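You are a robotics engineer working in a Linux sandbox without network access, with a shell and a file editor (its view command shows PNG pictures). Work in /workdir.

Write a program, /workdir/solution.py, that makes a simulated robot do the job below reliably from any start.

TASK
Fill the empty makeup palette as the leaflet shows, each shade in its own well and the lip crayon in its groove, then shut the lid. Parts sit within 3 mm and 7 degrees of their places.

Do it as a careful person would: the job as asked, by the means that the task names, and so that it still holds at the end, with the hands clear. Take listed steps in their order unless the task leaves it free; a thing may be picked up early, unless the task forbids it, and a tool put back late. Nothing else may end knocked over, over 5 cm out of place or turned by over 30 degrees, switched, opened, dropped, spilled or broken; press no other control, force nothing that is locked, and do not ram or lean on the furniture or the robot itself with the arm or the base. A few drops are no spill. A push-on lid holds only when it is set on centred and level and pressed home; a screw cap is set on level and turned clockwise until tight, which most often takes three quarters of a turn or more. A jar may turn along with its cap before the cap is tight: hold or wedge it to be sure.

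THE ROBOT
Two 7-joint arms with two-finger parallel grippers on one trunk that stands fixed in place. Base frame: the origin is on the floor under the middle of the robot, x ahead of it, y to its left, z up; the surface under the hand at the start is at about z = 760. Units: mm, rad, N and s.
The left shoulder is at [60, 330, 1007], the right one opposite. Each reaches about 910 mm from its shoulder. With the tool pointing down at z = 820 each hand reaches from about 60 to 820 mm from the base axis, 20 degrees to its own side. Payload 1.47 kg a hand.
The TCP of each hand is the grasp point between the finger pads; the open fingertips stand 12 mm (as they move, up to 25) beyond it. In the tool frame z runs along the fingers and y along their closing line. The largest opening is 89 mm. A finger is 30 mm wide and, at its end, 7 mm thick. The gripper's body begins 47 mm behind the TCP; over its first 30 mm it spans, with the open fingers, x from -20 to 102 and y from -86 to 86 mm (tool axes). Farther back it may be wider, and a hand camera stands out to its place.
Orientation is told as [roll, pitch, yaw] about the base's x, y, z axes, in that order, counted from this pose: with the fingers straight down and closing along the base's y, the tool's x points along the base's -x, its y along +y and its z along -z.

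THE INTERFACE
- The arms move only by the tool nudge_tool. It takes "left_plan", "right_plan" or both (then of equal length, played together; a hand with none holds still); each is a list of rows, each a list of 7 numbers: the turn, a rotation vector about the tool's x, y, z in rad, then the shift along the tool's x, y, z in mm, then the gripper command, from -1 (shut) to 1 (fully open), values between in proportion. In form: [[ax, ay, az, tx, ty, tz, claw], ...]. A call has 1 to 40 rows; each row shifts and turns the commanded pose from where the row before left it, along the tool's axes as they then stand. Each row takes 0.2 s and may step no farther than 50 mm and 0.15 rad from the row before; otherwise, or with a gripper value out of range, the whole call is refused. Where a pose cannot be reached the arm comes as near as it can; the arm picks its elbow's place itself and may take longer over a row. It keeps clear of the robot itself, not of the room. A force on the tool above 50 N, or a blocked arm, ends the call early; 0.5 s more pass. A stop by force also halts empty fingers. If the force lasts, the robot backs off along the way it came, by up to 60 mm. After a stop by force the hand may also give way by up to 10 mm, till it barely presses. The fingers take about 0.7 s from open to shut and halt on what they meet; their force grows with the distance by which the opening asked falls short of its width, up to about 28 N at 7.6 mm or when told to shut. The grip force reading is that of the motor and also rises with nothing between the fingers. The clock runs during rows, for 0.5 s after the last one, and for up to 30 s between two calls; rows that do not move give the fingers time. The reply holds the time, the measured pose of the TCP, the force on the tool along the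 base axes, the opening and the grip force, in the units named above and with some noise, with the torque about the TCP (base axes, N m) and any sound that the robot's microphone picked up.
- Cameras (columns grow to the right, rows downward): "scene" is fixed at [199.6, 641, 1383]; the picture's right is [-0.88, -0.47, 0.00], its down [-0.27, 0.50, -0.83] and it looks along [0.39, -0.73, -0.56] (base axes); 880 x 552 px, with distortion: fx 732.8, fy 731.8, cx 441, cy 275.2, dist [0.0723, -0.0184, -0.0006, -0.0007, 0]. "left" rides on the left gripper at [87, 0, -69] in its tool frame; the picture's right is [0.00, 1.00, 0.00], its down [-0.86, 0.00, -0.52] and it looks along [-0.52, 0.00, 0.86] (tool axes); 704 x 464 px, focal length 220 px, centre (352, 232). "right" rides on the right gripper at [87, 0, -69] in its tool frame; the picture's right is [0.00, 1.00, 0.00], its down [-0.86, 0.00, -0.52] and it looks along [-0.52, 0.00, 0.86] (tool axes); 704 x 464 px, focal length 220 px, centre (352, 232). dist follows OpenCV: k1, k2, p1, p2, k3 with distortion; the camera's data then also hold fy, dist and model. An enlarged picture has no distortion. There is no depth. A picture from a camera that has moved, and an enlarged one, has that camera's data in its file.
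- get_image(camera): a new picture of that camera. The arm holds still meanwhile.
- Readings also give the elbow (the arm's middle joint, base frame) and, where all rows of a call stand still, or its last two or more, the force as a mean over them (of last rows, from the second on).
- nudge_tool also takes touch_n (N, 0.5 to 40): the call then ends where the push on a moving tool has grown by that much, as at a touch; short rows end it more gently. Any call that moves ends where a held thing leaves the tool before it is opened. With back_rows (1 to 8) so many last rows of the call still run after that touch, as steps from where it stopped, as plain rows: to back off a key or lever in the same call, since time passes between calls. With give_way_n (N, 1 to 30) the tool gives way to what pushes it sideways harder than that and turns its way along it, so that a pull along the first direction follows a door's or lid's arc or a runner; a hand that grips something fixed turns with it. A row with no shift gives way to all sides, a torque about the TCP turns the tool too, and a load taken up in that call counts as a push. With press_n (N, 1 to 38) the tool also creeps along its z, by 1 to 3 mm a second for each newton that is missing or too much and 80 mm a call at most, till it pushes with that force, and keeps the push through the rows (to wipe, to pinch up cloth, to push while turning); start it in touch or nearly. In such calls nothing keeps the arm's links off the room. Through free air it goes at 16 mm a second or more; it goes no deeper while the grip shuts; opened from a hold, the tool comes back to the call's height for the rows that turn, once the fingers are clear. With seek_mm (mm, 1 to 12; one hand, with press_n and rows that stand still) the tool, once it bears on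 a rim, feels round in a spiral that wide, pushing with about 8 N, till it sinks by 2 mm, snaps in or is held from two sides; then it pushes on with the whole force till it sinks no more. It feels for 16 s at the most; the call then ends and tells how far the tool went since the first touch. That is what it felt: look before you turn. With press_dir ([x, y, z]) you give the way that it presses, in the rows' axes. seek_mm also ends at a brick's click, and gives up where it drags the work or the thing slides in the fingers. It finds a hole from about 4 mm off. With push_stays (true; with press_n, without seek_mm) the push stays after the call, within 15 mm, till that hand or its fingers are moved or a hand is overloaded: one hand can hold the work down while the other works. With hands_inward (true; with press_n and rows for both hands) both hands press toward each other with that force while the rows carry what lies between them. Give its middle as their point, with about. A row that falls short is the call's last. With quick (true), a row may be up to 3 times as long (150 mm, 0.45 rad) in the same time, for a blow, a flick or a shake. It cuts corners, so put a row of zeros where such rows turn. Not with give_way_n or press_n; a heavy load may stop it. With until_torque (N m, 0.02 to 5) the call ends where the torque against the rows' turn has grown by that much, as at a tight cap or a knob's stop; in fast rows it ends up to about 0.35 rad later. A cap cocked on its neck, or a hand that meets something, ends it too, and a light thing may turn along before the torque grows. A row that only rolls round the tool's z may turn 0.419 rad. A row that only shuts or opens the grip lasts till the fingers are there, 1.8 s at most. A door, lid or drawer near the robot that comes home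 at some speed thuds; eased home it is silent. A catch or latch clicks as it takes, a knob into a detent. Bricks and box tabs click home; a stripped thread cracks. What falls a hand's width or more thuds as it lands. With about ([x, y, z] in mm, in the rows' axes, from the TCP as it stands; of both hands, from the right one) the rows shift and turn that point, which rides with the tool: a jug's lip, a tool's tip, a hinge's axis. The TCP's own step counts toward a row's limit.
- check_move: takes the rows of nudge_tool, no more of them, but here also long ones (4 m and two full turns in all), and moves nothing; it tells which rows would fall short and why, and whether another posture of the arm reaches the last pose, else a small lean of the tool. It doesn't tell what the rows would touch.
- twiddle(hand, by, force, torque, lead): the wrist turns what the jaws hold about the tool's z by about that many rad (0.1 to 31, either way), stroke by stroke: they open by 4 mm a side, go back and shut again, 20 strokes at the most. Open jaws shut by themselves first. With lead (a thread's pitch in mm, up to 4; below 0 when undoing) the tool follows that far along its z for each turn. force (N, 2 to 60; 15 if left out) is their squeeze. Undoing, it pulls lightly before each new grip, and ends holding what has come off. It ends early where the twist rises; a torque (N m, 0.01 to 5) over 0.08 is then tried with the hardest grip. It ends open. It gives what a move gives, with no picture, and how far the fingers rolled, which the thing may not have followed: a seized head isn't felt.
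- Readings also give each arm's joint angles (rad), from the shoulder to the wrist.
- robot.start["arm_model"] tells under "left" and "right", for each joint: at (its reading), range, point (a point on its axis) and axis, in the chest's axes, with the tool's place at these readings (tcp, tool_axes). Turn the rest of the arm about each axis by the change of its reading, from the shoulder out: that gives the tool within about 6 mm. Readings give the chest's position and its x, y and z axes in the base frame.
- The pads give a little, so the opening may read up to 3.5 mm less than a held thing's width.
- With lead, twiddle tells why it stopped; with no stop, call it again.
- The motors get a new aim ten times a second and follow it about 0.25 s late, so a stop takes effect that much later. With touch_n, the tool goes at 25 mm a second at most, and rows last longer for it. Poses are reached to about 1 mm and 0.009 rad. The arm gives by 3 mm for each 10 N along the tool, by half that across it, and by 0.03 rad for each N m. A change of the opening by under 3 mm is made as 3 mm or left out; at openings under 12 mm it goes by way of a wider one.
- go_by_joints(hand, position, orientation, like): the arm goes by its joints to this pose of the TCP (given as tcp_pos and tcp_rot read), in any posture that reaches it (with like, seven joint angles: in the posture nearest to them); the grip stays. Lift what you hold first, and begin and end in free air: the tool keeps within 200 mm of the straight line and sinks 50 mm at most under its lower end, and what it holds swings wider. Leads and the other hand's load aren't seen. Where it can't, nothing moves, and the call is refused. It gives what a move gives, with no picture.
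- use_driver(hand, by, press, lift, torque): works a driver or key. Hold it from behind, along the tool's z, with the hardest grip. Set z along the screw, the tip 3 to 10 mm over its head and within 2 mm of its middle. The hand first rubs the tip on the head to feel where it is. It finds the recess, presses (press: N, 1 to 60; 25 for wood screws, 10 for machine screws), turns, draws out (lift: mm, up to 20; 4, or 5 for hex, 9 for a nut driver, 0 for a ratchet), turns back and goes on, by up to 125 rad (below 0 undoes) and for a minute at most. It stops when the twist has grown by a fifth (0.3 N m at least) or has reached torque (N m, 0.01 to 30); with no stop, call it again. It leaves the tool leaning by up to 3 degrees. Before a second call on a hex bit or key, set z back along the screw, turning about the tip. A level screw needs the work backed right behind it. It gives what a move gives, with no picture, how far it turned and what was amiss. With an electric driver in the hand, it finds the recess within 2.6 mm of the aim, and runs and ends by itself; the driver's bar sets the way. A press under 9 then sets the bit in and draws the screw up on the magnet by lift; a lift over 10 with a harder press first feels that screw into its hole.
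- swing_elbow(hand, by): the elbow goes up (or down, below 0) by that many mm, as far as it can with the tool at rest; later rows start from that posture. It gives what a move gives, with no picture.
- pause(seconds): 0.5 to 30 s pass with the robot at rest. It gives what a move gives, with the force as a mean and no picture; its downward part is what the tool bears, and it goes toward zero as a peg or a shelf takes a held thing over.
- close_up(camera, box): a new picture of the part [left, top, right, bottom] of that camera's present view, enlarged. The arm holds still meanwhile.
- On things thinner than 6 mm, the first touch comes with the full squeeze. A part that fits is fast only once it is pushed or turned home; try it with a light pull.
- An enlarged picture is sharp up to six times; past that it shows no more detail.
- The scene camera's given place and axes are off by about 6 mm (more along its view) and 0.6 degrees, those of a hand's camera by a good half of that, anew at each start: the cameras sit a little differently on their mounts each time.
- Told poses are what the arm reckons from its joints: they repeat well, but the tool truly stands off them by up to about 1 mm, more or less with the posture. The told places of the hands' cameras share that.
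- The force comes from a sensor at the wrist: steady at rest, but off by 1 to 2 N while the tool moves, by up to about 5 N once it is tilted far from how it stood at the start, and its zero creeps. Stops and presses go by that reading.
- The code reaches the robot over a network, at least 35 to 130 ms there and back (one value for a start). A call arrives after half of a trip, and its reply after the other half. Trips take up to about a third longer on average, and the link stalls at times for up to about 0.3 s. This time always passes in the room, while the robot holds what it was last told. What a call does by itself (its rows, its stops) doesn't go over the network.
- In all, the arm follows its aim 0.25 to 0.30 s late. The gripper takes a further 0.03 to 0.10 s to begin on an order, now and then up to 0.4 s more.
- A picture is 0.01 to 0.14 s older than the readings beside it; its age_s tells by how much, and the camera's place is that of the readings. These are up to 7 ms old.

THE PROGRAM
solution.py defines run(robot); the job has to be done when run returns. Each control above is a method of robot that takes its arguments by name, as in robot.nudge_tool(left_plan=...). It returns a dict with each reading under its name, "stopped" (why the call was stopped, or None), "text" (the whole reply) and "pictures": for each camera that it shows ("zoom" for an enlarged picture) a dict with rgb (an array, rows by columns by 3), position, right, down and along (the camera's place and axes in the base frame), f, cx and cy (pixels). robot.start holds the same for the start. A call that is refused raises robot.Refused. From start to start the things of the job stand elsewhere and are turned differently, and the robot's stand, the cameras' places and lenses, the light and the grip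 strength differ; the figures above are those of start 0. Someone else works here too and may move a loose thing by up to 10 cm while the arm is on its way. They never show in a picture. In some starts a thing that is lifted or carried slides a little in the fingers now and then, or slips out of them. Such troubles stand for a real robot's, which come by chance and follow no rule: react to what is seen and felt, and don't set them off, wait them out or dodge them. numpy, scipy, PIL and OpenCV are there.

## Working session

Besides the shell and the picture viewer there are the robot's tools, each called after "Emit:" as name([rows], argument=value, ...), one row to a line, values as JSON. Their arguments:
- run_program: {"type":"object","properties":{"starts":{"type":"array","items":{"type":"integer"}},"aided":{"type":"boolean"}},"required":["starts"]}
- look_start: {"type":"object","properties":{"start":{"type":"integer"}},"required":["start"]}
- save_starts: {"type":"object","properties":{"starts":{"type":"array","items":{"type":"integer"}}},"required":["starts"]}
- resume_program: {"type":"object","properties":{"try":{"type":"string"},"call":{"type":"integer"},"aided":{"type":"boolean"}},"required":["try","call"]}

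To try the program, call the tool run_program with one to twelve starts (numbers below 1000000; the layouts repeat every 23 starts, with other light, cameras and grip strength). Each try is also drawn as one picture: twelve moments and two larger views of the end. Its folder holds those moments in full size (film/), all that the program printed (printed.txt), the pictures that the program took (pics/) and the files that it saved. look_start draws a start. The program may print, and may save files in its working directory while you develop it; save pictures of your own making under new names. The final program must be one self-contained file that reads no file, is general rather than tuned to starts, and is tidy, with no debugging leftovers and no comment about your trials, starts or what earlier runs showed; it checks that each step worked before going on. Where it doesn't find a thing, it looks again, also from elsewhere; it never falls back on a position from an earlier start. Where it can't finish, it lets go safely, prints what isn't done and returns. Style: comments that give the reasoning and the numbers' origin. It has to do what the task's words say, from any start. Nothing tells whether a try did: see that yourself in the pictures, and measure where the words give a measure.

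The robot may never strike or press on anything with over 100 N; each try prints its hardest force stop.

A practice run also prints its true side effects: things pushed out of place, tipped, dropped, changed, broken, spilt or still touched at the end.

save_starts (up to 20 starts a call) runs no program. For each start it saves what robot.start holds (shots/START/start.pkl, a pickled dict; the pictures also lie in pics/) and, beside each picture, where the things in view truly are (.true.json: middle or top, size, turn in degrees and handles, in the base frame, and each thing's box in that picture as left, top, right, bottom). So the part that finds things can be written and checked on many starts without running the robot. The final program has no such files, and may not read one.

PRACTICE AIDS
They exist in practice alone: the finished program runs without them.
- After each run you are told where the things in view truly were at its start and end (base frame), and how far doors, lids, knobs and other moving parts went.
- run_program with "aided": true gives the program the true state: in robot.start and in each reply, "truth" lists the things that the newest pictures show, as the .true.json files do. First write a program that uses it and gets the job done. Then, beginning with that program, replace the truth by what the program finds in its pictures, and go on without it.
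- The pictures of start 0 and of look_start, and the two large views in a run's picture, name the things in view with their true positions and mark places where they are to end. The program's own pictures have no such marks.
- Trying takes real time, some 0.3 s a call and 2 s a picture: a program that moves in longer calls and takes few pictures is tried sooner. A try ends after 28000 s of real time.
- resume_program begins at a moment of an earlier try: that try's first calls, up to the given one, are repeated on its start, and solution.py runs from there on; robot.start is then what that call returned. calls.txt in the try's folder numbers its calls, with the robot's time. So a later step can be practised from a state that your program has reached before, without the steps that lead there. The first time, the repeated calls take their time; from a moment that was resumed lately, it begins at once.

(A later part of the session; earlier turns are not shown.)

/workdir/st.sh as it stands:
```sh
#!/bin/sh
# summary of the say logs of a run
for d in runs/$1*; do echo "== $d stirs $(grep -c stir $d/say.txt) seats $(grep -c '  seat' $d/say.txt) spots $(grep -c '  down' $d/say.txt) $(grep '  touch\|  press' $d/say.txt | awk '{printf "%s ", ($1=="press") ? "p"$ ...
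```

Emit:
run_program(starts=[10,11,12,13,14,15])

```text
start 10: the program ran to its end; ended at 749 s after 477 calls; force stops 0; side effects: none; picture: runs/027_start10/film.png
truly, at the start (base frame, mm): refill case middle [587.0, 30.0, 773.0], turned -90.0 degrees; eyeshadow refill middle [494.0, -21.0, 773.0], turned -92.0 degrees; eyeshadow refill middle [404.0, 59.0, 770.0], turned 89.0 degrees; eyeshadow refill middle [635.0, -163.0, 773.0], turned 124.0 degrees; eyeshadow refill middle [461.0, 228.0, 773.0], turned -169.0 degrees; eyeshadow refill middle [659.0, -239.0, 773.0], turned 75.0 degrees; eyeshadow refill middle [668.0, 201.0, 773.0], turned 13.0 degrees; eyeshadow refill middle [518.0, 284.0, 773.0], turned 27.0 degrees; eyeshadow refill middle [508.0, -229.0, 773.0], turned -61.0 degrees; blush refill middle [408.0, 222.0, 771.0], turned -76.0 degrees; blush refill middle [434.0, -138.0, 773.0], turned 124.0 degrees; lip crayon middle [457.0, 120.0, 773.0], turned 81.0 degrees; project board middle [552.0, 30.0, 765.0], turned -90.0 degrees; bangle middle [583.0, 404.0, 765.0], turned -125.0 degrees; refill case lid middle [696.0, 30.0, 833.0], turned to 120.0 degrees (shut 0.0, open 120.0)
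truly, at the end (base frame, mm): refill case middle [587.0, 30.0, 773.0], turned -90.0 degrees; eyeshadow refill middle [621.0, 119.0, 781.0], turned -90.0 degrees; eyeshadow refill middle [622.0, 76.0, 781.0], turned 90.0 degrees; eyeshadow refill middle [622.0, 34.0, 781.0], turned -180.0 degrees; eyeshadow refill middle [622.0, -9.0, 781.0], turned 180.0 degrees; eyeshadow refill middle [576.0, 117.0, 781.0], turned 90.0 degrees; eyeshadow refill middle [576.0, 75.0, 781.0], turned 0.0 degrees; eyeshadow refill middle [576.0, 33.0, 781.0], turned 0.0 degrees; eyeshadow refill middle [576.0, -8.0, 781.0], turned -90.0 degrees; blush refill middle [622.0, -55.0, 781.0], turned -75.0 degrees; blush refill middle [576.0, -55.0, 781.0], turned 124.0 degrees; lip crayon middle [541.0, 55.0, 781.0], turned 90.0 degrees; bangle middle [583.0, 404.0, 765.0], turned -125.0 degrees; swatch card middle [715.0, -410.0, 760.0], turned -84.0 degrees; palette lid middle [745.0, -515.0, 771.0], turned to -0.0 degrees (shut 0.0, open 135.0); eyeshadow palette middle [745.0, -515.0, 764.0], turned -35.0 degrees
truly, parts that move: refill case lid turns from 0 (shut) to 120 (open) degrees: 120 at the start, -0 to 120 on the way, -0 at the end; palette lid turns from 0 (shut) to 135 (open) degrees: -0 at the start, -0 to -0 on the way, -0 at the end; mirror light knob turns from 0 (shut) to 120 (open) degrees: 0 at the start, 0 to 0 on the way, 0 at the end; silver hair clip arm turns from 0 (shut) to 24 (open) degrees: -0 at the start, -0 to -0 on the way, -0 at the end; mirror head turns from 0 (shut) to 180 (open) degrees: 0 at the start, 0 to 0 on the way, 0 at the end

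start 11: the program ran to its end; ended at 598 s after 398 calls; force stops 1, the hardest at 50 N; side effects: none; picture: runs/027_start11/film.png
truly, at the start (base frame, mm): refill case middle [637.0, -70.0, 773.0], turned -90.0 degrees; eyeshadow refill middle [534.0, -322.0, 773.0], turned 65.0 degrees; eyeshadow refill middle [564.0, 96.0, 773.0], turned -143.0 degrees; eyeshadow refill middle [515.0, -157.0, 773.0], turned 143.0 degrees; eyeshadow refill middle [656.0, 171.0, 773.0], turned 10.0 degrees; eyeshadow refill middle [650.0, -264.0, 773.0], turned -22.0 degrees; eyeshadow refill middle [641.0, 85.0, 773.0], turned -154.0 degrees; eyeshadow refill middle [479.0, 199.0, 773.0], turned -151.0 degrees; eyeshadow refill middle [588.0, -358.0, 770.0], turned -111.0 degrees; blush refill middle [505.0, 83.0, 773.0], turned -131.0 degrees; blush refill middle [480.0, -297.0, 773.0], turned 92.0 degrees; lip crayon middle [497.0, -70.0, 773.0], turned -90.0 degrees; project board middle [602.0, -70.0, 765.0], turned -90.0 degrees; refill case lid middle [746.0, -70.0, 833.0], turned to 120.0 degrees (shut 0.0, open 120.0)
truly, at the end (base frame, mm): refill case middle [637.0, -70.0, 773.0], turned -90.0 degrees; eyeshadow refill middle [672.0, 18.0, 781.0], turned 90.0 degrees; eyeshadow refill middle [672.0, -24.0, 781.0], turned -89.0 degrees; eyeshadow refill middle [672.0, -66.0, 781.0], turned 180.0 degrees; eyeshadow refill middle [673.0, -108.0, 781.0], turned 0.0 degrees; eyeshadow refill middle [626.0, 18.0, 781.0], turned 0.0 degrees; eyeshadow refill middle [626.0, -25.0, 781.0], turned 180.0 degrees; eyeshadow refill middle [626.0, -67.0, 781.0], turned -180.0 degrees; eyeshadow refill middle [626.0, -108.0, 781.0], turned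 -90.0 degrees; blush refill middle [671.0, -155.0, 781.0], turned -127.0 degrees; blush refill middle [626.0, -155.0, 781.0], turned 91.0 degrees; lip crayon middle [591.0, -46.0, 781.0], turned -90.0 degrees; bangle middle [639.0, 310.0, 765.0], turned -125.0 degrees
truly, parts that move: refill case lid turns from 0 (shut) to 120 (open) degrees: 120 at the start, -0 to 120 on the way, -0 at the end; mirror light knob turns from 0 (shut) to 120 (open) degrees: 0 at the start, 0 to 0 on the way, 0 at the end; mirror head turns from 0 (shut) to 180 (open) degrees: 0 at the start, 0 to 0 on the way, 0 at the end; palette lid turns from 0 (shut) to 135 (open) degrees: -0 at the start, -0 to -0 on the way, -0 at the end

start 12: the program ran to its end; ended at 844 s after 543 calls; force stops 0; side effects: none; picture: runs/027_start12/film.png
truly, at the start (base frame, mm): refill case middle [687.0, -70.0, 773.0], turned -90.0 degrees; eyeshadow refill middle [664.0, -257.0, 773.0], turned 127.0 degrees; eyeshadow refill middle [718.0, 145.0, 773.0], turned -127.0 degrees; eyeshadow refill middle [514.0, -163.0, 772.0], turned 35.0 degrees; eyeshadow refill middle [738.0, 221.0, 769.0], turned -55.0 degrees; eyeshadow refill middle [512.0, -222.0, 772.0], turned 16.0 degrees; eyeshadow refill middle [553.0, 36.0, 773.0], turned 55.0 degrees; eyeshadow refill middle [627.0, 149.0, 773.0], turned -118.0 degrees; eyeshadow refill middle [562.0, -295.0, 773.0], turned 147.0 degrees; blush refill middle [677.0, 203.0, 772.0], turned -5.0 degrees; blush refill middle [628.0, -360.0, 767.0], turned 5.0 degrees; lip crayon middle [578.0, -113.0, 773.0], turned 107.0 degrees; project board middle [652.0, -70.0, 765.0], turned -90.0 degrees
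truly, at the end (base frame, mm): refill case middle [687.0, -70.0, 773.0], turned -90.0 degrees; eyeshadow refill middle [723.0, 18.0, 781.0], turned 90.0 degrees; eyeshadow refill middle [723.0, -24.0, 781.0], turned 180.0 degrees; eyeshadow refill middle [722.0, -66.0, 781.0], turned 180.0 degrees; eyeshadow refill middle [722.0, -108.0, 781.0], turned -90.0 degrees; eyeshadow refill middle [677.0, 17.0, 781.0], turned 90.0 degrees; eyeshadow refill middle [677.0, -24.0, 781.0], turned 90.0 degrees; eyeshadow refill middle [676.0, -67.0, 781.0], turned -90.0 degrees; eyeshadow refill middle [676.0, -109.0, 781.0], turned 90.0 degrees; blush refill middle [722.0, -155.0, 781.0], turned -5.0 degrees; blush refill middle [677.0, -155.0, 781.0], turned 6.0 degrees; lip crayon middle [640.0, -45.0, 781.0], turned 90.0 degrees; bangle middle [725.0, 367.0, 765.0], turned -58.0 degrees
truly, parts that move: refill case lid turns from 0 (shut) to 120 (open) degrees: 120 at the start, -0 to 120 on the way, -0 at the end; mirror light knob turns from 0 (shut) to 120 (open) degrees: 0 at the start, 0 to 0 on the way, 0 at the end; mirror head turns from 0 (shut) to 180 (open) degrees: 0 at the start, 0 to 0 on the way, 0 at the end; palette lid turns from 0 (shut) to 135 (open) degrees: -0 at the start, -0 to -0 on the way, -0 at the end

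start 13: the program ran to its end; ended at 876 s after 573 calls; force stops 0; side effects: none; picture: runs/027_start13/film.png
truly, at the start (base frame, mm): refill case middle [679.0, -63.0, 773.0], turned -89.0 degrees; eyeshadow refill middle [522.0, -265.0, 773.0], turned 104.0 degrees; eyeshadow refill middle [578.0, 116.0, 773.0], turned -162.0 degrees; eyeshadow refill middle [731.0, -232.0, 773.0], turned -147.0 degrees; eyeshadow refill middle [756.0, 179.0, 773.0], turned -67.0 degrees; eyeshadow refill middle [773.0, -318.0, 773.0], turned 140.0 degrees; eyeshadow refill middle [531.0, 35.0, 773.0], turned 176.0 degrees; eyeshadow refill middle [688.0, 178.0, 773.0], turned 7.0 degrees; eyeshadow refill middle [573.0, -290.0, 773.0], turned 161.0 degrees; blush refill middle [603.0, 219.0, 770.0], turned -112.0 degrees; blush refill middle [679.0, -249.0, 773.0], turned 92.0 degrees; lip crayon middle [568.0, -88.0, 773.0], turned -49.0 degrees; project board middle [644.0, -63.0, 765.0], turned -89.0 degrees; refill case lid middle [788.0, -61.0, 833.0], turned to 120.0 degrees (shut 0.0, open 120.0); bangle middle [687.0, 348.0, 765.0], turned -92.0 degrees
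truly, at the end (base frame, mm): refill case middle [679.0, -62.0, 773.0], turned -89.0 degrees; eyeshadow refill middle [714.0, 26.0, 781.0], turned 91.0 degrees; eyeshadow refill middle [713.0, -15.0, 781.0], turned -179.0 degrees; eyeshadow refill middle [714.0, -57.0, 781.0], turned -89.0 degrees; eyeshadow refill middle [715.0, -99.0, 781.0], turned -89.0 degrees; eyeshadow refill middle [668.0, 26.0, 781.0], turned -179.0 degrees; eyeshadow refill middle [668.0, -17.0, 781.0], turned -179.0 degrees; eyeshadow refill middle [669.0, -58.0, 781.0], turned 1.0 degrees; eyeshadow refill middle [669.0, -100.0, 781.0], turned -179.0 degrees; blush refill middle [715.0, -147.0, 781.0], turned -110.0 degrees; blush refill middle [670.0, -148.0, 781.0], turned 93.0 degrees; lip crayon middle [634.0, -39.0, 781.0], turned -89.0 degrees; bangle middle [687.0, 348.0, 765.0], turned -92.0 degrees
truly, parts that move: refill case lid turns from 0 (shut) to 120 (open) degrees: 120 at the start, -0 to 120 on the way, -0 at the end; mirror light knob turns from 0 (shut) to 120 (open) degrees: 0 at the start, 0 to 0 on the way, 0 at the end; mirror head turns from 0 (shut) to 180 (open) degrees: 0 at the start, 0 to 0 on the way, 0 at the end

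start 14: the program ran to its end; ended at 639 s after 421 calls; force stops 0; side effects: none; picture: runs/027_start14/film.png
truly, at the start (base frame, mm): refill case middle [637.0, 80.0, 773.0], turned -90.0 degrees; eyeshadow refill middle [477.0, -154.0, 773.0], turned -152.0 degrees; eyeshadow refill middle [692.0, 248.0, 773.0], turned -90.0 degrees; eyeshadow refill middle [686.0, -159.0, 773.0], turned -103.0 degrees; eyeshadow refill middle [503.0, 292.0, 773.0], turned 138.0 degrees; eyeshadow refill middle [725.0, -209.0, 767.0], turned 12.0 degrees; eyeshadow refill middle [501.0, 234.0, 773.0], turned 146.0 degrees; eyeshadow refill middle [565.0, 245.0, 773.0], turned -143.0 degrees; eyeshadow refill middle [535.0, -157.0, 773.0], turned -96.0 degrees; blush refill middle [630.0, 252.0, 773.0], turned 135.0 degrees; blush refill middle [477.0, -22.0, 773.0], turned -81.0 degrees; lip crayon middle [497.0, 80.0, 773.0], turned -90.0 degrees; project board middle [602.0, 80.0, 765.0], turned -90.0 degrees; refill case lid middle [746.0, 80.0, 833.0], turned to 120.0 degrees (shut 0.0, open 120.0)
truly, at the end (base frame, mm): refill case middle [637.0, 80.0, 773.0], turned -90.0 degrees; eyeshadow refill middle [672.0, 168.0, 781.0], turned 180.0 degrees; eyeshadow refill middle [672.0, 125.0, 781.0], turned -180.0 degrees; eyeshadow refill middle [672.0, 83.0, 781.0], turned -90.0 degrees; eyeshadow refill middle [672.0, 41.0, 781.0], turned 90.0 degrees; eyeshadow refill middle [626.0, 167.0, 781.0], turned 0.0 degrees; eyeshadow refill middle [625.0, 125.0, 781.0], turned -180.0 degrees; eyeshadow refill middle [626.0, 84.0, 781.0], turned -180.0 degrees; eyeshadow refill middle [626.0, 41.0, 781.0], turned -90.0 degrees; blush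 refill middle [672.0, -6.0, 781.0], turned 121.0 degrees; blush refill middle [627.0, -6.0, 781.0], turned -81.0 degrees; lip crayon middle [591.0, 104.0, 781.0], turned -90.0 degrees; bangle middle [661.0, 462.0, 765.0], turned -60.0 degrees
truly, parts that move: refill case lid turns from 0 (shut) to 120 (open) degrees: 120 at the start, -0 to 120 on the way, -0 at the end; mirror light knob turns from 0 (shut) to 120 (open) degrees: 0 at the start, 0 to 0 on the way, 0 at the end; mirror head turns from 0 (shut) to 180 (open) degrees: 0 at the start, 0 to 0 on the way, 0 at the end

start 15: the program ran to its end; ended at 648 s after 424 calls; force stops 0; side effects: none; picture: runs/027_start15/film.png
truly, at the start (base frame, mm): refill case middle [587.0, -20.0, 773.0], turned -90.0 degrees; eyeshadow refill middle [435.0, -258.0, 773.0], turned -136.0 degrees; eyeshadow refill middle [584.0, 263.0, 770.0], turned 7.0 degrees; eyeshadow refill middle [473.0, -155.0, 773.0], turned -87.0 degrees; eyeshadow refill middle [660.0, 179.0, 773.0], turned 179.0 degrees; eyeshadow refill middle [422.0, -132.0, 773.0], turned -108.0 degrees; eyeshadow refill middle [430.0, 106.0, 773.0], turned 149.0 degrees; eyeshadow refill middle [582.0, 183.0, 773.0], turned -87.0 degrees; eyeshadow refill middle [627.0, -309.0, 770.0], turned -26.0 degrees; blush refill middle [432.0, 185.0, 773.0], turned -4.0 degrees; blush refill middle [649.0, -193.0, 773.0], turned 128.0 degrees; lip crayon middle [528.0, -236.0, 773.0], turned -96.0 degrees; project board middle [552.0, -20.0, 765.0], turned -90.0 degrees; refill case lid middle [696.0, -20.0, 833.0], turned to 120.0 degrees (shut 0.0, open 120.0); palette leaflet middle [799.0, 76.0, 893.0], turned -90.0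 degrees
truly, at the end (base frame, mm): refill case middle [587.0, -20.0, 773.0], turned -90.0 degrees; eyeshadow refill middle [622.0, 68.0, 781.0], turned -90.0 degrees; eyeshadow refill middle [622.0, 26.0, 781.0], turned -90.0 degrees; eyeshadow refill middle [622.0, -17.0, 781.0], turned -90.0 degrees; eyeshadow refill middle [623.0, -58.0, 781.0], turned 90.0 degrees; eyeshadow refill middle [577.0, 67.0, 781.0], turned -90.0 degrees; eyeshadow refill middle [577.0, 25.0, 781.0], turned 180.0 degrees; eyeshadow refill middle [576.0, -16.0, 781.0], turned -91.0 degrees; eyeshadow refill middle [577.0, -58.0, 781.0], turned 0.0 degrees; blush refill middle [622.0, -105.0, 781.0], turned -4.0 degrees; blush refill middle [577.0, -105.0, 781.0], turned 128.0 degrees; lip crayon middle [541.0, 6.0, 781.0], turned -90.0 degrees; bangle middle [599.0, 370.0, 765.0], turned -81.0 degrees; swatch card middle [715.0, -460.0, 760.0], turned -84.0 degrees; brush washing bowl middle [759.0, 366.0, 789.0], turned 3.0 degrees; palette lid middle [745.0, -565.0, 771.0], turned to -0.0 degrees (shut 0.0, open 135.0)
truly, parts that move: refill case lid turns from 0 (shut) to 120 (open) degrees: 120 at the start, -0 to 120 on the way, -0 at the end; palette lid turns from 0 (shut) to 135 (open) degrees: -0 at the start, -0 to -0 on the way, -0 at the end; mirror head turns from 0 (shut) to 180 (open) degrees: 0 at the start, 0 to 0 on the way, 0 at the end; mirror light knob turns from 0 (shut) to 120 (open) degrees: 0 at the start, 0 to 0 on the way, 0 at the end
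```

```bash
cd /workdir && ./st.sh 026; ./st.sh 027
```

```text
== runs/026_start9 stirs 2 seats 24 spots 0 6.71 p6 p12 p20 1.41 
      1 TROUBLE the grip missed
== runs/027_start10 stirs 4 seats 22 spots 0 6.58 p6 p12 1.98 
      1 TROUBLE the part slipped out
== runs/027_start11 stirs 4 seats 22 spots 0 6.78 p6 p12 p20 1.28 
== runs/027_start12 stirs 4 seats 22 spots 2 6.71 p6 p12 p20 1.51 
      1   not there
      1 TROUBLE the right arm was stopped in row 6 (right hand): the held thing left the tool; the
== runs/027_start13 stirs 3 seats 22 spots 2 7.01 p6 p12 p20 1.61 
      6 TROUBLE its part can't be reached
== runs/027_start14 stirs 3 seats 24 spots 0 6.71 p6 p12 1.61 
== runs/027_start15 stirs 4 seats 22 spots 0 6.98 p6 p12 1.98 
```

```bash
cd /workdir && grep -n -B3 -A3 "stop:" runs/027_start11/say.txt | cut -c1-140; grep -n -i "stop\|50" runs/027_start11/calls.txt | grep -i "stop" | head -8 | cut -c1-200; head -3 runs/027_start11/calls.txt | cut -c1-200; echo; grep -n "^well\|TROUBLE\|by spot\|direct\|  take" runs/027_start13/say.txt | sed -n 8,42p | cut -c1-110; echo; grep -B4 -A6 "width" runs/026_start9/say.txt | cut -c1-110
```

```text
120-  touch 6.78 [0.0, -0.1, 0.8] False
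121-  press 6 6.08 [-1.8, 1.6, 5.4] False
122-  press 12 4.88 [-4.2, 3.6, 10.7] False
123:    stop: stopped in row 3 (left hand): the force on the tool passed its limit at 50 N (the readings are from after the 
124-    ['heard: click'] 584.8
125-  press 20 1.38 [-0.4, 0.7, 1.6] True
126-  touch 1.28 [0.0, 0.0, 0.8] True
1 2.4 s swing_elbow
2 4.8 s nudge_tool
3 7.0 s nudge_tool

21:  direct 3.09 right 42.0
22:  take right [ 730.29 -232.37  772.42] change [ 0.19 -0.38  0.95] [ 0.4   0.06 -0.01] 3.0
28:well 3 [755.61 178.49 772.78] [0.07 0.02] False 148.8 145.6
29:  by spot 1.12 left [578.89  77.22 773.  ]
30:  take left [687.01 177.72 772.41] change [-1.39  0.26  0.52] [ 0.47 -0.04  0.39] 3.0
32:well 3 [755.61 178.49 772.78] [0.07 0.02] False 178.4 159.5
33:TROUBLE its part can't be reached
35:well 3 [755.77 178.6  772.18] [0.07 0.02] False 193.0 189.8
36:TROUBLE its part can't be reached
38:well 3 [755.68 178.42 772.25] [0.07 0.02] False 207.9 204.6
39:TROUBLE its part can't be reached
41:well 3 [755.83 178.43 771.98] [0.07 0.02] False 222.7 219.5
42:TROUBLE its part can't be reached
44:well 3 [755.65 178.61 772.24] [0.07 0.02] False 237.5 234.3
45:TROUBLE its part can't be reached
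47:well 3 [755.69 178.35 772.  ] [0.07 0.02] False 252.3 249.1
48:TROUBLE its part can't be reached
50:well 3 [755.64 178.47 772.2 ] [0.07 0.02] False 267.1 264.0
51:  direct 15.43 left 36.0
52:  by spot 15.74 left [578.96  -2.69 773.  ]
53:  take left [755.51 177.53 772.77] change [-0.82  0.49  0.56] [-1.14  1.75  0.24] 2.98
59:well 4 [ 772.85 -318.34  772.07] [-0.01 -0.09] False 307.6 278.6
60:  direct 2.01 right 42.0
61:  take right [ 772.92 -317.36  773.  ] change [0.79 0.58 0.92] [0.05 0.38 0.27] 3.0
67:well 5 [531.12  35.43 771.41] [-0.01 -0.05] False 317.1 346.7
68:  direct 1.11 right 42.0
69:  take right [531.02  35.59 772.83] change [-0.13  0.16  1.41] [-0.23 -0.15  0.08] 3.0
75:well 6 [579.52  76.13 770.87] [-0.07 -0.  ] False 385.7 382.8
76:  direct 1.09 right 42.0
77:  take right [578.39  75.8  772.69] change [1.15 0.34 1.81] [-0.81  0.47 -0.44] 3.0
84:well 7 [ 572.96 -290.71  771.24] [0.01 0.08] False 433.8 426.0
85:  direct 1.36 right 42.0
86:  take right [ 571.66 -291.    772.18] change [1.04 0.73 1.01] [-2.5  -5.25 -0.19] 2.81
93:well 8 [602.94 218.69 770.  ] [0.11 0.08] False 481.2 473.3
94:  direct 7.47 right 48.0

  seat 0 [ 0.07 -0.75 -0.14] [0.04 0.05 0.55] 3.0
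well 1 [494.5  318.   771.86] [ 0.06 -0.  ] True 104.6 59.8
  direct 1.6 left 42.0
  take left [494.1  318.37 773.  ] change [-0.46  0.31  1.14] [-1.99 -0.69 -0.54] 3.0
  width 0.0
TROUBLE the grip missed
  lid seen 121.75 0.89
  round done {2: 0.13, 3: 0.06, 4: 0.3, 5: 0.07, 6: 0.02, 7: 0.08, 8: 0.11, 9: 0.12, 10: 0.0} 9
well 1 [539.4  281.12 770.93] [ 0.07 -0.  ] True 196.8 194.8
  direct 1.61 left 42.0
  take left [538.03 281.21 772.97] change [-1.34 -0.08  2.04] [-1.31  0.71 -0.08] 3.0
```

```bash
cd /workdir && ls && wc -l src/* && cat build.sh && cat src/a_head.py src/e_plan.py
```

```text
base_exp.py
build.sh
cal.pkl
colours.pkl
core.py
dev.py
ed.py
geofit.py
lg.py
mont.py
names.py
picat.py
pics
runs
shots
show.py
solution.py
src
st.sh
start0
t1.py
t_a.py
t_b.py
t_c.py
t_case.py
t_col.py
t_cr.py
t_cr2.py
t_d.py
t_dump.py
t_e.py
t_f.py
t_g.py
t_h.py
t_i.py
t_j.py
t_leaf.py
t_leaf0.py
t_lid.py
t_line.py
t_pan.py
t_plan.py
t_route.py
t_search.py
truth.py
v
  128 src/a_head.py
  258 src/b_fit.py
  302 src/c_find.py
   56 src/d_leaflet.py
  344 src/e_plan.py
  128 src/f_arm.py
  231 src/g_scene.py
  394 src/h_job.py
   73 src/z_dev.py
 1914 total
#!/bin/sh
cat src/[a-z]_*.py > core.py
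cp core.py solution.py
"""Fill the makeup palette as its leaflet shows, then shut the lid.

The hand cameras do all the seeing. Each thing is found by fitting its known outline to a picture;
the palette doubles as the target that calibrates the cameras' mounts. A part is measured again in
the fingers, in the same picture as its well, so that the errors of arm and camera cancel where the
fit is tight. Every move is first checked against a box model of the hand and the room.

Units are mm, rad and N. A pose is a 4 x 4 matrix, in the base frame unless said otherwise.
"""
import collections
import functools
import itertools

import cv2
import numpy as np
from scipy.optimize import least_squares, linear_sum_assignment
from scipy.sparse.csgraph import dijkstra
from scipy.spatial.transform import Rotation

# ---------------------------------------------------------------------------------------------
# The things, as measured in enlarged pictures
# ---------------------------------------------------------------------------------------------

TABLE = 760.0               # given with the task
BOARD = TABLE + 6           # the palette and most parts lie on a 6 mm board
DECK = BOARD + 14           # the palette's dark top

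# The palette's frame: origin in the middle of the deck, x toward the hinge, z up.
CASE_HALF = (64.0, 116.0)
WELL_DEPTH = 6.0
PLAY = 0.6                  # between a part and each wall of its well
HINGE_X = 66.0
LID_LENGTH = 130.0          # from the hinge to the front edge
LID_THICKNESS = 12.0
RAIL = 3.0                  # width of the frame round the lid's glass
TAB_LENGTH = 12.0           # the tab stands out from the middle of the front edge
TAB_HALF = 18.0
LID_OPEN = np.radians(120)  # against its stop
LID_UPRIGHT = np.radians(85)    # here its weight is right over the hinge

# Half sizes of the parts. A part's frame has its origin in the middle and z up; the crayon lies along y.
HALF = {"square": (15.0, 15.0, 7.0), "round": (18.0, 18.0, 7.0), "crayon": (7.0, 47.5, 7.0)}
FILLET = 1.1                # radius of the parts' rounded edges
LINE = {"square": 12.6, "round": 15.8}      # from a pan's axis to the silver line on its top
LINE_Z = 7.25               # that line is a wire which stands a little proud
BAND = 4.1                  # half the width of the gold band round the crayon's middle

# Kind and middle of each well, in the order of the leaflet's steps: hinge row, front row, blushes, crayon.
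COLUMNS = (88.0, 46.0, 4.0, -38.0)
WELLS = ([("square", 35.0, y) for y in COLUMNS] + [("square", -11.0, y) for y in COLUMNS]
         + [("round", 35.0, -85.0), ("round", -11.0, -85.0), ("crayon", -46.0, 25.0)])
CRAYON_WELL = 10

# The leaflet leans back on its stand. Its frame is that of its drawing "from above", laid like the palette's.
LEAFLET_LEAN = np.radians(31)
DRAWING_SCALE = 0.393
DRAWING_Z = TABLE + 62
LEAFLET_BOX = ((-75, -62, -25), (240, 366, 0))


# ---------------------------------------------------------------------------------------------
# Poses
# ---------------------------------------------------------------------------------------------

EX, EY, EZ = np.eye(3)


def frame(position=(0, 0, 0), axes=np.eye(3)):
    pose = np.eye(4)
    pose[:3, :3], pose[:3, 3] = axes, position
    return pose


def turn(vector):
    """The rotation matrix of a rotation vector."""
    return cv2.Rodrigues(np.asarray(vector, float))[0]


def turn_vector(axes):
    return Rotation.from_matrix(axes).as_rotvec()


def level(x, y, z, yaw=0.0):
    return frame((x, y, z), turn(yaw * EZ))


def inverse(pose):
    return frame(-pose[:3, 3] @ pose[:3, :3], pose[:3, :3].T)


def apply(pose, points):
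    return np.asarray(points, float) @ pose[:3, :3].T + pose[:3, 3]


def shifted(pose, by):
    return frame(pose[:3, 3] + by, pose[:3, :3])


def unit(vectors):
    return vectors / np.maximum(np.linalg.norm(vectors, axis=-1, keepdims=True), 1e-9)


def wrap(angle, period=2 * np.pi):
    return (angle + period / 2) % period - period / 2


def yaw_of(pose):
    return np.arctan2(pose[1, 0], pose[0, 0])


def tilt_of(pose):
    return np.arccos(np.clip(pose[2, 2], -1, 1))


def gap(a, b):
    """The level distance between two poses."""
    return np.linalg.norm(a[:2, 3] - b[:2, 3])


def seat_of(case, well):
    """The pose of a part that sits in this well."""
    kind, x, y = WELLS[well]
    return case @ frame((x, y, HALF[kind][2] - WELL_DEPTH))


def lid_pose(case, angle):
    """The lid's frame: origin on the hinge, x from the tab toward the hinge, z out through the glass."""
    return case @ frame((HINGE_X, 0, 0), turn(angle * EY))


# ---------------------------------------------------------------------------------------------
# What the arms can reach, and what the hands would touch
# ---------------------------------------------------------------------------------------------

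SIDE = {"left": 1, "right": -1}
SHOULDER = {hand: np.array([60.0, 330.0 * side, 1007.0]) for hand, side in SIDE.items()}
DOWN = np.diag([-1.0, 1.0, -1.0])   # the tool's axes at roll = pitch = yaw = 0
WIDEST = 89.0
# From the arm's model: the wrist lies 247 mm up the tool's axis and 76 mm off it, and at most 649 mm
# from the shoulder. The last joint's stops leave out 5 degrees of yaw on each side of the arm's bearing.
WRIST_UP, WRIST_OFF = 247.0, 76.0
STRETCH = (230.0, 640.0)
YAW_GAP = 0.17


def poses_of(stances):
    """Tool poses from stances. A stance is x, y, z, yaw, and the lean as a level rotation vector."""
    stances = np.atleast_2d(stances)
    leans = Rotation.from_rotvec(np.c_[stances[:, 4:], np.zeros(len(stances))])
    poses = np.tile(np.eye(4), (len(stances), 1, 1))
    poses[:, :3, :3] = (leans * Rotation.from_rotvec(np.outer(stances[:, 3], EZ))).as_matrix() @ DOWN
    poses[:, :3, 3] = stances[:, :3]
    return poses


def middle_yaw(hand, places):
    """The yaw that puts the last joint in the middle of its range."""
    out = places[..., :2] - SHOULDER[hand][:2]
    return np.arctan2(out[..., 1], out[..., 0]) + SIDE[hand] * np.pi


def stance_of(hand, pose, last_joint=0.0):
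    """The stance of a pose, with the yaw counted so that the last joint is nearest to that angle."""
    up = -pose[:3, 2]
    lean = unit(np.cross(EZ, up)) * np.arccos(np.clip(up[2], -1, 1))
    yaw = yaw_of(turn(-lean) @ pose[:3, :3] @ DOWN)
    middle = middle_yaw(hand, pose[:3, 3]) + SIDE[hand] * last_joint
    return np.r_[pose[:3, 3], middle + wrap(yaw - middle), lean[:2]]


def between(a, b, step, angle):
    """Evenly spaced stances from a to b, no more than `step` mm and `angle` rad apart."""
    count = max(np.linalg.norm((b - a)[:3]) / step, np.linalg.norm((b - a)[3:]) / angle)
    return np.linspace(a, b, max(int(np.ceil(count)), 1) + 1)


def strain(hand, stances):
    """For each stance: 0 where the arm is at ease, up to about 4 near its limits, infinite beyond them."""
    stances = np.atleast_2d(stances)
    axes = poses_of(stances)[:, :3, 2]
    out = stances[:, :3] - WRIST_UP * axes - SHOULDER[hand]
    along = (out * axes).sum(1)
    stretch = np.hypot(along, np.linalg.norm(out - along[:, None] * axes, axis=1) - WRIST_OFF)
    yaw_left = np.pi - YAW_GAP - np.abs(stances[:, 3] - middle_yaw(hand, stances))
    cost = np.maximum(stretch - STRETCH[1] + 25, 0) / 12 + np.maximum(0.15 - yaw_left, 0) * 10
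    return np.where((stretch > STRETCH[0]) & (stretch < STRETCH[1]) & (yaw_left > 0), cost, np.inf)


def fingertip(width):
    """How far the fingertips stand beyond the TCP. They swing on 55 mm links: 12 mm open, 25 mm near shut."""
    return np.sqrt(55 ** 2 - (width / 2 - 9.0) ** 2) - 30.0


def box_points(low, high, spacing):
    """Points all over the surface of a box."""
    axes = [np.linspace(a, b, int(np.ceil((b - a) / spacing)) + 1) for a, b in zip(low, high)]
    points = np.stack(np.meshgrid(*axes), -1).reshape(-1, 3)
    return points[(np.isclose(points, low) | np.isclose(points, high)).any(1)]


@functools.lru_cache(None)
def hand_points(width):
    """The hand's surface in the tool frame, from the task's figures and from pictures of the other hand."""
    inner, tip = width / 2, fingertip(width)
    links = np.linspace((0, inner + 18, -15), (0, 56 + width / 3, -45), 5)
    links = np.vstack([links, np.linspace(links[-1], (0, 53, -85), 4)])
    finger = np.vstack([box_points((-15.5, inner, tip - 10), (15.5, inner + 7, tip), 5.5),
                        box_points((-16, inner, -25), (16, inner + 13, tip - 10), 11),
                        links + 10 * EX, links - 10 * EX])
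    return np.vstack([finger, finger * (1, -1, 1),
                      box_points((-28, -53, -85), (28, 53, -47), 19),       # body
                      box_points((-38, -53, -200), (38, 53, -85), 20),
                      box_points((74, -15, -100), (111, 15, -66), 19),      # camera and its strut
                      box_points((38, -8, -125), (74, 8, -85), 20),
                      box_points((-57, -25, -120), (-33, 25, -82), 19)])    # the housing opposite


def part_points(kind):
    points = box_points(np.negative(HALF[kind]), HALF[kind], 7)
    if kind == "round":
        points[:, :2] *= np.minimum(1, HALF[kind][0] / np.maximum(np.hypot(*points.T[:2]), 1))[:, None]
    return points


class Solid:
    """A box or an upright cylinder, grown by a margin."""

    def __init__(self, pose, low, high, margin=0.0, cylinder=False):
        self.pose = pose @ frame(np.add(low, high) / 2)
        self.half, self.margin, self.cylinder = np.subtract(high, low) / 2, margin, cylinder

    @classmethod
    def of_part(cls, kind, pose, margin):
        return cls(pose, np.negative(HALF[kind]), HALF[kind], margin, kind == "round")

    def distances(self, points):
        local = np.abs((points - self.pose[:3, 3]) @ self.pose[:3, :3])
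        if self.cylinder:
            local[:, 0], local[:, 1] = np.hypot(local[:, 0], local[:, 1]), 0
        out = local - self.half
        return np.linalg.norm(np.maximum(out, 0), axis=1) + np.minimum(out.max(1), 0) - self.margin


def in_sight(points, eye, solids):
    """Which points no solid hides. Only the first 90 mm toward the eye are looked at."""
    rays = points[:, None] + unit(eye - points)[:, None] * np.arange(2, 90, 3.0)[:, None]
    seen = np.ones(len(points), bool)
    for solid in solids:
        seen &= solid.distances(rays.reshape(-1, 3)).reshape(rays.shape[:2]).min(1) > 0
    return seen


AMPLE = 8.0     # room beyond this isn't measured


def room_round(stances, points, solids):
    """For each stance, the least distance between any solid and points that ride with the tool."""
    poses = poses_of(stances)
    cloud = (points @ poses[:, :3, :3].transpose(0, 2, 1) + poses[:, None, :3, 3]).reshape(-1, 3)
    least = np.full(len(cloud), AMPLE)
    for solid in solids:
        extent = np.abs(solid.pose[:3, :3]) @ solid.half + solid.margin + AMPLE
        near = np.flatnonzero(cloud[:, 2] < solid.pose[2, 3] + extent[2])
        near = near[(np.abs(cloud[near] - solid.pose[:3, 3]) < extent).all(1)]
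        least[near] = np.minimum(least[near], solid.distances(cloud[near]))
    return least.reshape(len(poses), -1).min(1)


def find_route(hand, start, goal, points, solids):
    """The stances to pass through on a clear way to the goal, or None.

    Places over and round both ends are joined into a graph, and only the legs of its shortest way are
    checked. Low ways are preferred, so that a part that slips doesn't fall far.
    """
    # Either end may lie within the solids' margins. Near that end the way may do so too, but no deeper.
    leeway = np.minimum(room_round([start, goal], points, solids), 0) - 0.1

    def clear(a, b):
        stances = between(a, b, 6, 0.05)
        near = np.linalg.norm(stances[:, None, :3] - [start[:3], goal[:3]], axis=-1) < 40
        in_reach = np.isfinite(strain(hand, stances[len(stances) // 2:] if a is start else stances)).all()
        return in_reach and (room_round(stances, points, solids) >= (near * leeway).min(1)).all()

    if clear(start, goal):
        return [goal]
    vias = [end + np.r_[-back * poses_of(end)[0, :3, 2], 0, 0, 0] for end in (start, goal) for back in (40, 90, 150)]
    for share, z in itertools.product((0, 0.5, 1), (0, 880, 965)):
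        base = start + share * (goal - start)
        base[2] = max(base[2], z)
        for x, y in ((0, 0), (-60, 0), (-130, 0), (60, 0), (0, -90), (0, 90), (-70, -90), (-70, 90)):
            vias += [np.r_[base[:3] + (x, y, 0), start[3:] + turned * (goal - start)[3:]] for turned in (0, 1)]
    vias = np.unique(np.array(vias), axis=0)
    vias = vias[np.isfinite(strain(hand, vias)) & (room_round(vias, points, solids) > 3)]
    nodes = [start, goal, *vias]
    table = np.array(nodes)
    lengths = np.linalg.norm((table[:, None] - table) * (1, 1, 3, 40, 40, 40), axis=-1) + 40
    checked = set()
    while True:
        _, before = dijkstra(lengths, indices=0, return_predecessors=True)
        if before[1] < 0:
            return None
        way = [1]
        while way[0] != 0:
            way.insert(0, before[way[0]])
        for i, j in zip(way, way[1:]):
            if (i, j) not in checked and not clear(nodes[i], nodes[j]):
                lengths[i, j] = lengths[j, i] = np.inf
                break
            checked.add((i, j))
        else:
            return [nodes[i] for i in way[1:]]


# ---------------------------------------------------------------------------------------------
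# Ways to take and to set down a part
# ---------------------------------------------------------------------------------------------

# How far the fingertips reach below a part's top. A seated part stands 8 mm above the deck; the crayon
# has to be held past its middle, so it is let go a little above its seat.
BITE = {"square": 6.5, "round": 6.5, "crayon": 9.5}
SPARE_OPENINGS = (12.0, 6.0)    # on the way down to a part: where there is room, and in a tight place
RELEASE_OPENING = 5.0   # on letting go: pans in the palette stand only 12 mm apart
TAKE_HOVER = 34.0       # these two carry a part's underside 8 mm or more over the others
SET_HOVER = 22.0


def breadth(kind):
    return 2 * HALF[kind][0]


def twins(kind, pose):
    """The poses in which a part looks and fits the same."""
    if kind == "crayon":
        across = unit(np.cross(pose[:3, 1], EZ))
        pose = frame(pose[:3, 3], np.column_stack([across, pose[:3, 1], np.cross(across, pose[:3, 1])]))
        return [pose @ level(0, 0, 0, yaw) @ frame(axes=turn(roll * EY))
                for yaw in (0, np.pi) for roll in (0, -0.08, 0.08, -0.16, 0.16, -0.35, 0.35)]
    count = 4 if kind == "square" else 24
    return [pose @ level(0, 0, 0, 2 * np.pi * i / count) for i in range(count)]


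def grip_on(kind, lean):
    """The tool's pose in a part's frame, closing along the part's x and leaning about it.

    Leaning outward lengthens the reach. It dips one corner of the fingertips, which then sets the
    depth and is brought toward the part's middle.
    """
    axes = turn(lean * EX) @ turn(np.pi / 2 * EZ) @ DOWN
    tips = np.array([0, np.clip(35 * lean, -9, 9), HALF[kind][2] - BITE[kind] + 15.5 * abs(np.sin(lean))])
    return frame(tips - fingertip(breadth(kind)) * axes[:, 2], axes)


def above_take(tool):
    return shifted(tool, TAKE_HOVER * tool[:3, 2] / tool[2, 2])


def above_set(tool):
    return shifted(tool, SET_HOVER * EZ)


def approach_cost(hand, tool, hover, width, solids):
    """How awkward it is to come down from `hover` to `tool`; infinite where it can't be done."""
    low, high = stance_of(hand, tool), stance_of(hand, hover)
    cost = strain(hand, [low, high]).max()
    if np.isinf(cost) or abs(low[3] - high[3]) > 1:
        return np.inf
    room = room_round(np.linspace(low, high, 4), hand_points(width), solids).min()
    return cost + np.square(low[4:] / 0.25).sum() + max(4 - room, 0) / 2 if room > 0 else np.inf


def lifted_clear(tool, kind, surface):
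    """The tool's pose, raised as far as it takes to keep the fingertips off a level surface."""
    lowest = apply(tool, hand_points(breadth(kind)))[:, 2].min()
    return shifted(tool, max(surface + 0.6 - lowest, 0) * EZ)


def ways_to_take(hand, kind, pose, grip, opening, solids):
    """(cost, the tool's yaw, twin) of each way to take a part at `pose` with this grip."""
    ways = []
    for twin in twins(kind, pose):
        tool = twin @ grip
        cost = approach_cost(hand, tool, above_take(tool), opening, solids)
        ways.append((cost, stance_of(hand, tool)[3], twin))
    return [way for way in ways if np.isfinite(way[0])]


def ways_to_set(hand, kind, pose, grip, solids):
    """The same for setting a part down, on the board or in a well."""
    surface = DECK if pose[2, 3] > DECK else BOARD
    ways = []
    for twin in twins(kind, pose):
        tool = lifted_clear(twin @ grip, kind, surface)
        drop = tool[2, 3] - (twin @ grip)[2, 3]
        if drop < WELL_DEPTH - 1.5:
            cost = approach_cost(hand, tool, above_set(tool), breadth(kind) + RELEASE_OPENING, solids)
            ways.append((cost + drop / 2, stance_of(hand, tool)[3], twin))
    return [way for way in ways if np.isfinite(way[0])]


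Move = collections.namedtuple("Move", "cost hand grip opening source target")
NO_MOVE = Move(np.inf, None, None, None, None, None)
LEANS = (0, -0.12, 0.12, -0.24, 0.24, -0.36, 0.36, -0.5, 0.5)


def best_move(kind, source, target, solids):
    """The easiest way for one hand to bring a part from one pose to another."""
    best = NO_MOVE
    for opening, extra in zip(np.add(SPARE_OPENINGS, breadth(kind)), (0, 4)):
        for lean, hand in itertools.product(LEANS, SIDE):
            if extra + (lean / 0.25) ** 2 > best.cost:
                break
            grip = grip_on(kind, lean)
            sets = ways_to_set(hand, kind, target, grip, solids)
            takes = ways_to_take(hand, kind, source, grip, opening, solids) if sets else ()
            for take, put in itertools.product(takes, sets):
                cost = extra + take[0] + put[0] + 0.25 * abs(take[1] - put[1])
                if cost < best.cost:
                    best = Move(cost, hand, grip, opening, take[2], put[2])
    return best


def can_take(kind, pose, solids):
    return any(ways_to_take(hand, kind, pose, grip_on(kind, lean), breadth(kind) + SPARE_OPENINGS[-1], solids)
               for lean, hand in itertools.product(LEANS, SIDE))


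# ---------------------------------------------------------------------------------------------
# Ways to move the lid
# ---------------------------------------------------------------------------------------------

def tips_of(axes, depth):
    """The lowest `depth` mm of the shut fingers, from the TCP and along the base's axes."""
    points = hand_points(0) @ axes.T
    return points[points[:, 2] < points[:, 2].min() + depth]


def on_lid(lid, across, axes, closing):
    """The tool's pose in which the shut fingers just bear on the lid, reaching 10 mm below its front edge."""
    length = LID_LENGTH + TAB_LENGTH * (closing and across == 0)    # the tab is flush with the glass
    edge = apply(lid, (-length, across, LID_THICKNESS * closing))
    normal = lid[:3, 2] if closing else -lid[:3, 2]
    tips = tips_of(axes, 10.1)
    anchor = np.r_[tips[:, :2].mean(0), tips[:, 2].min() + 10]
    away = normal * (1, 1, 0)
    return frame(edge - anchor - away * ((tips - anchor) @ normal).min() / (away @ normal), axes)


def easiest_path(path_for, solids):
    """(cost, hand, stances) of the easiest path of shut fingers, which path_for(tool axes) gives as poses."""
    best = (np.inf, None, None)
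    place = path_for(DOWN)[0][:3, 3]
    for lean, hand, yaw in itertools.product((0, 0.12, 0.24, 0.36, 0.48, 0.6, 0.72), SIDE, np.arange(8) * np.pi / 4):
        sideways = np.cross(unit((place - SHOULDER[hand]) * (1, 1, 0)), EZ)
        stances = np.array([stance_of(hand, pose) for pose in path_for(turn(lean * sideways) @ turn(yaw * EZ) @ DOWN)])
        cost = strain(hand, stances).max() + (lean / 0.25) ** 2 + abs(np.sin(2 * yaw)) + abs(stances[0, 3]) / 4
        if cost < best[0] and np.ptp(stances[:, 3]) < 1 and room_round(stances, hand_points(0), solids).min() > 0:
            best = (cost, hand, stances)
    return best


def lid_path(case, start, end, solids):
    """The same for pushing the lid from one angle to another: in its middle, or near a corner if that is far easier."""
    closing = end < start
    lids = [lid_pose(case, angle) for angle in np.linspace(start, end, int(abs(end - start) / 0.04) + 2)]

    def path_for(across, axes):
        poses = [on_lid(lid, across, axes, closing) for lid in lids]
        # The run-up is short, as there are only 45 mm between the open lid and the leaflet.
        return [shifted(poses[0], (8 if closing else -12) * case[:3, 0]), *poses]

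    paths = {across: easiest_path(functools.partial(path_for, across), solids) for across in (0, -85, 85)}
    return paths[min(paths, key=lambda across: paths[across][0] + abs(across) / 30)]
```

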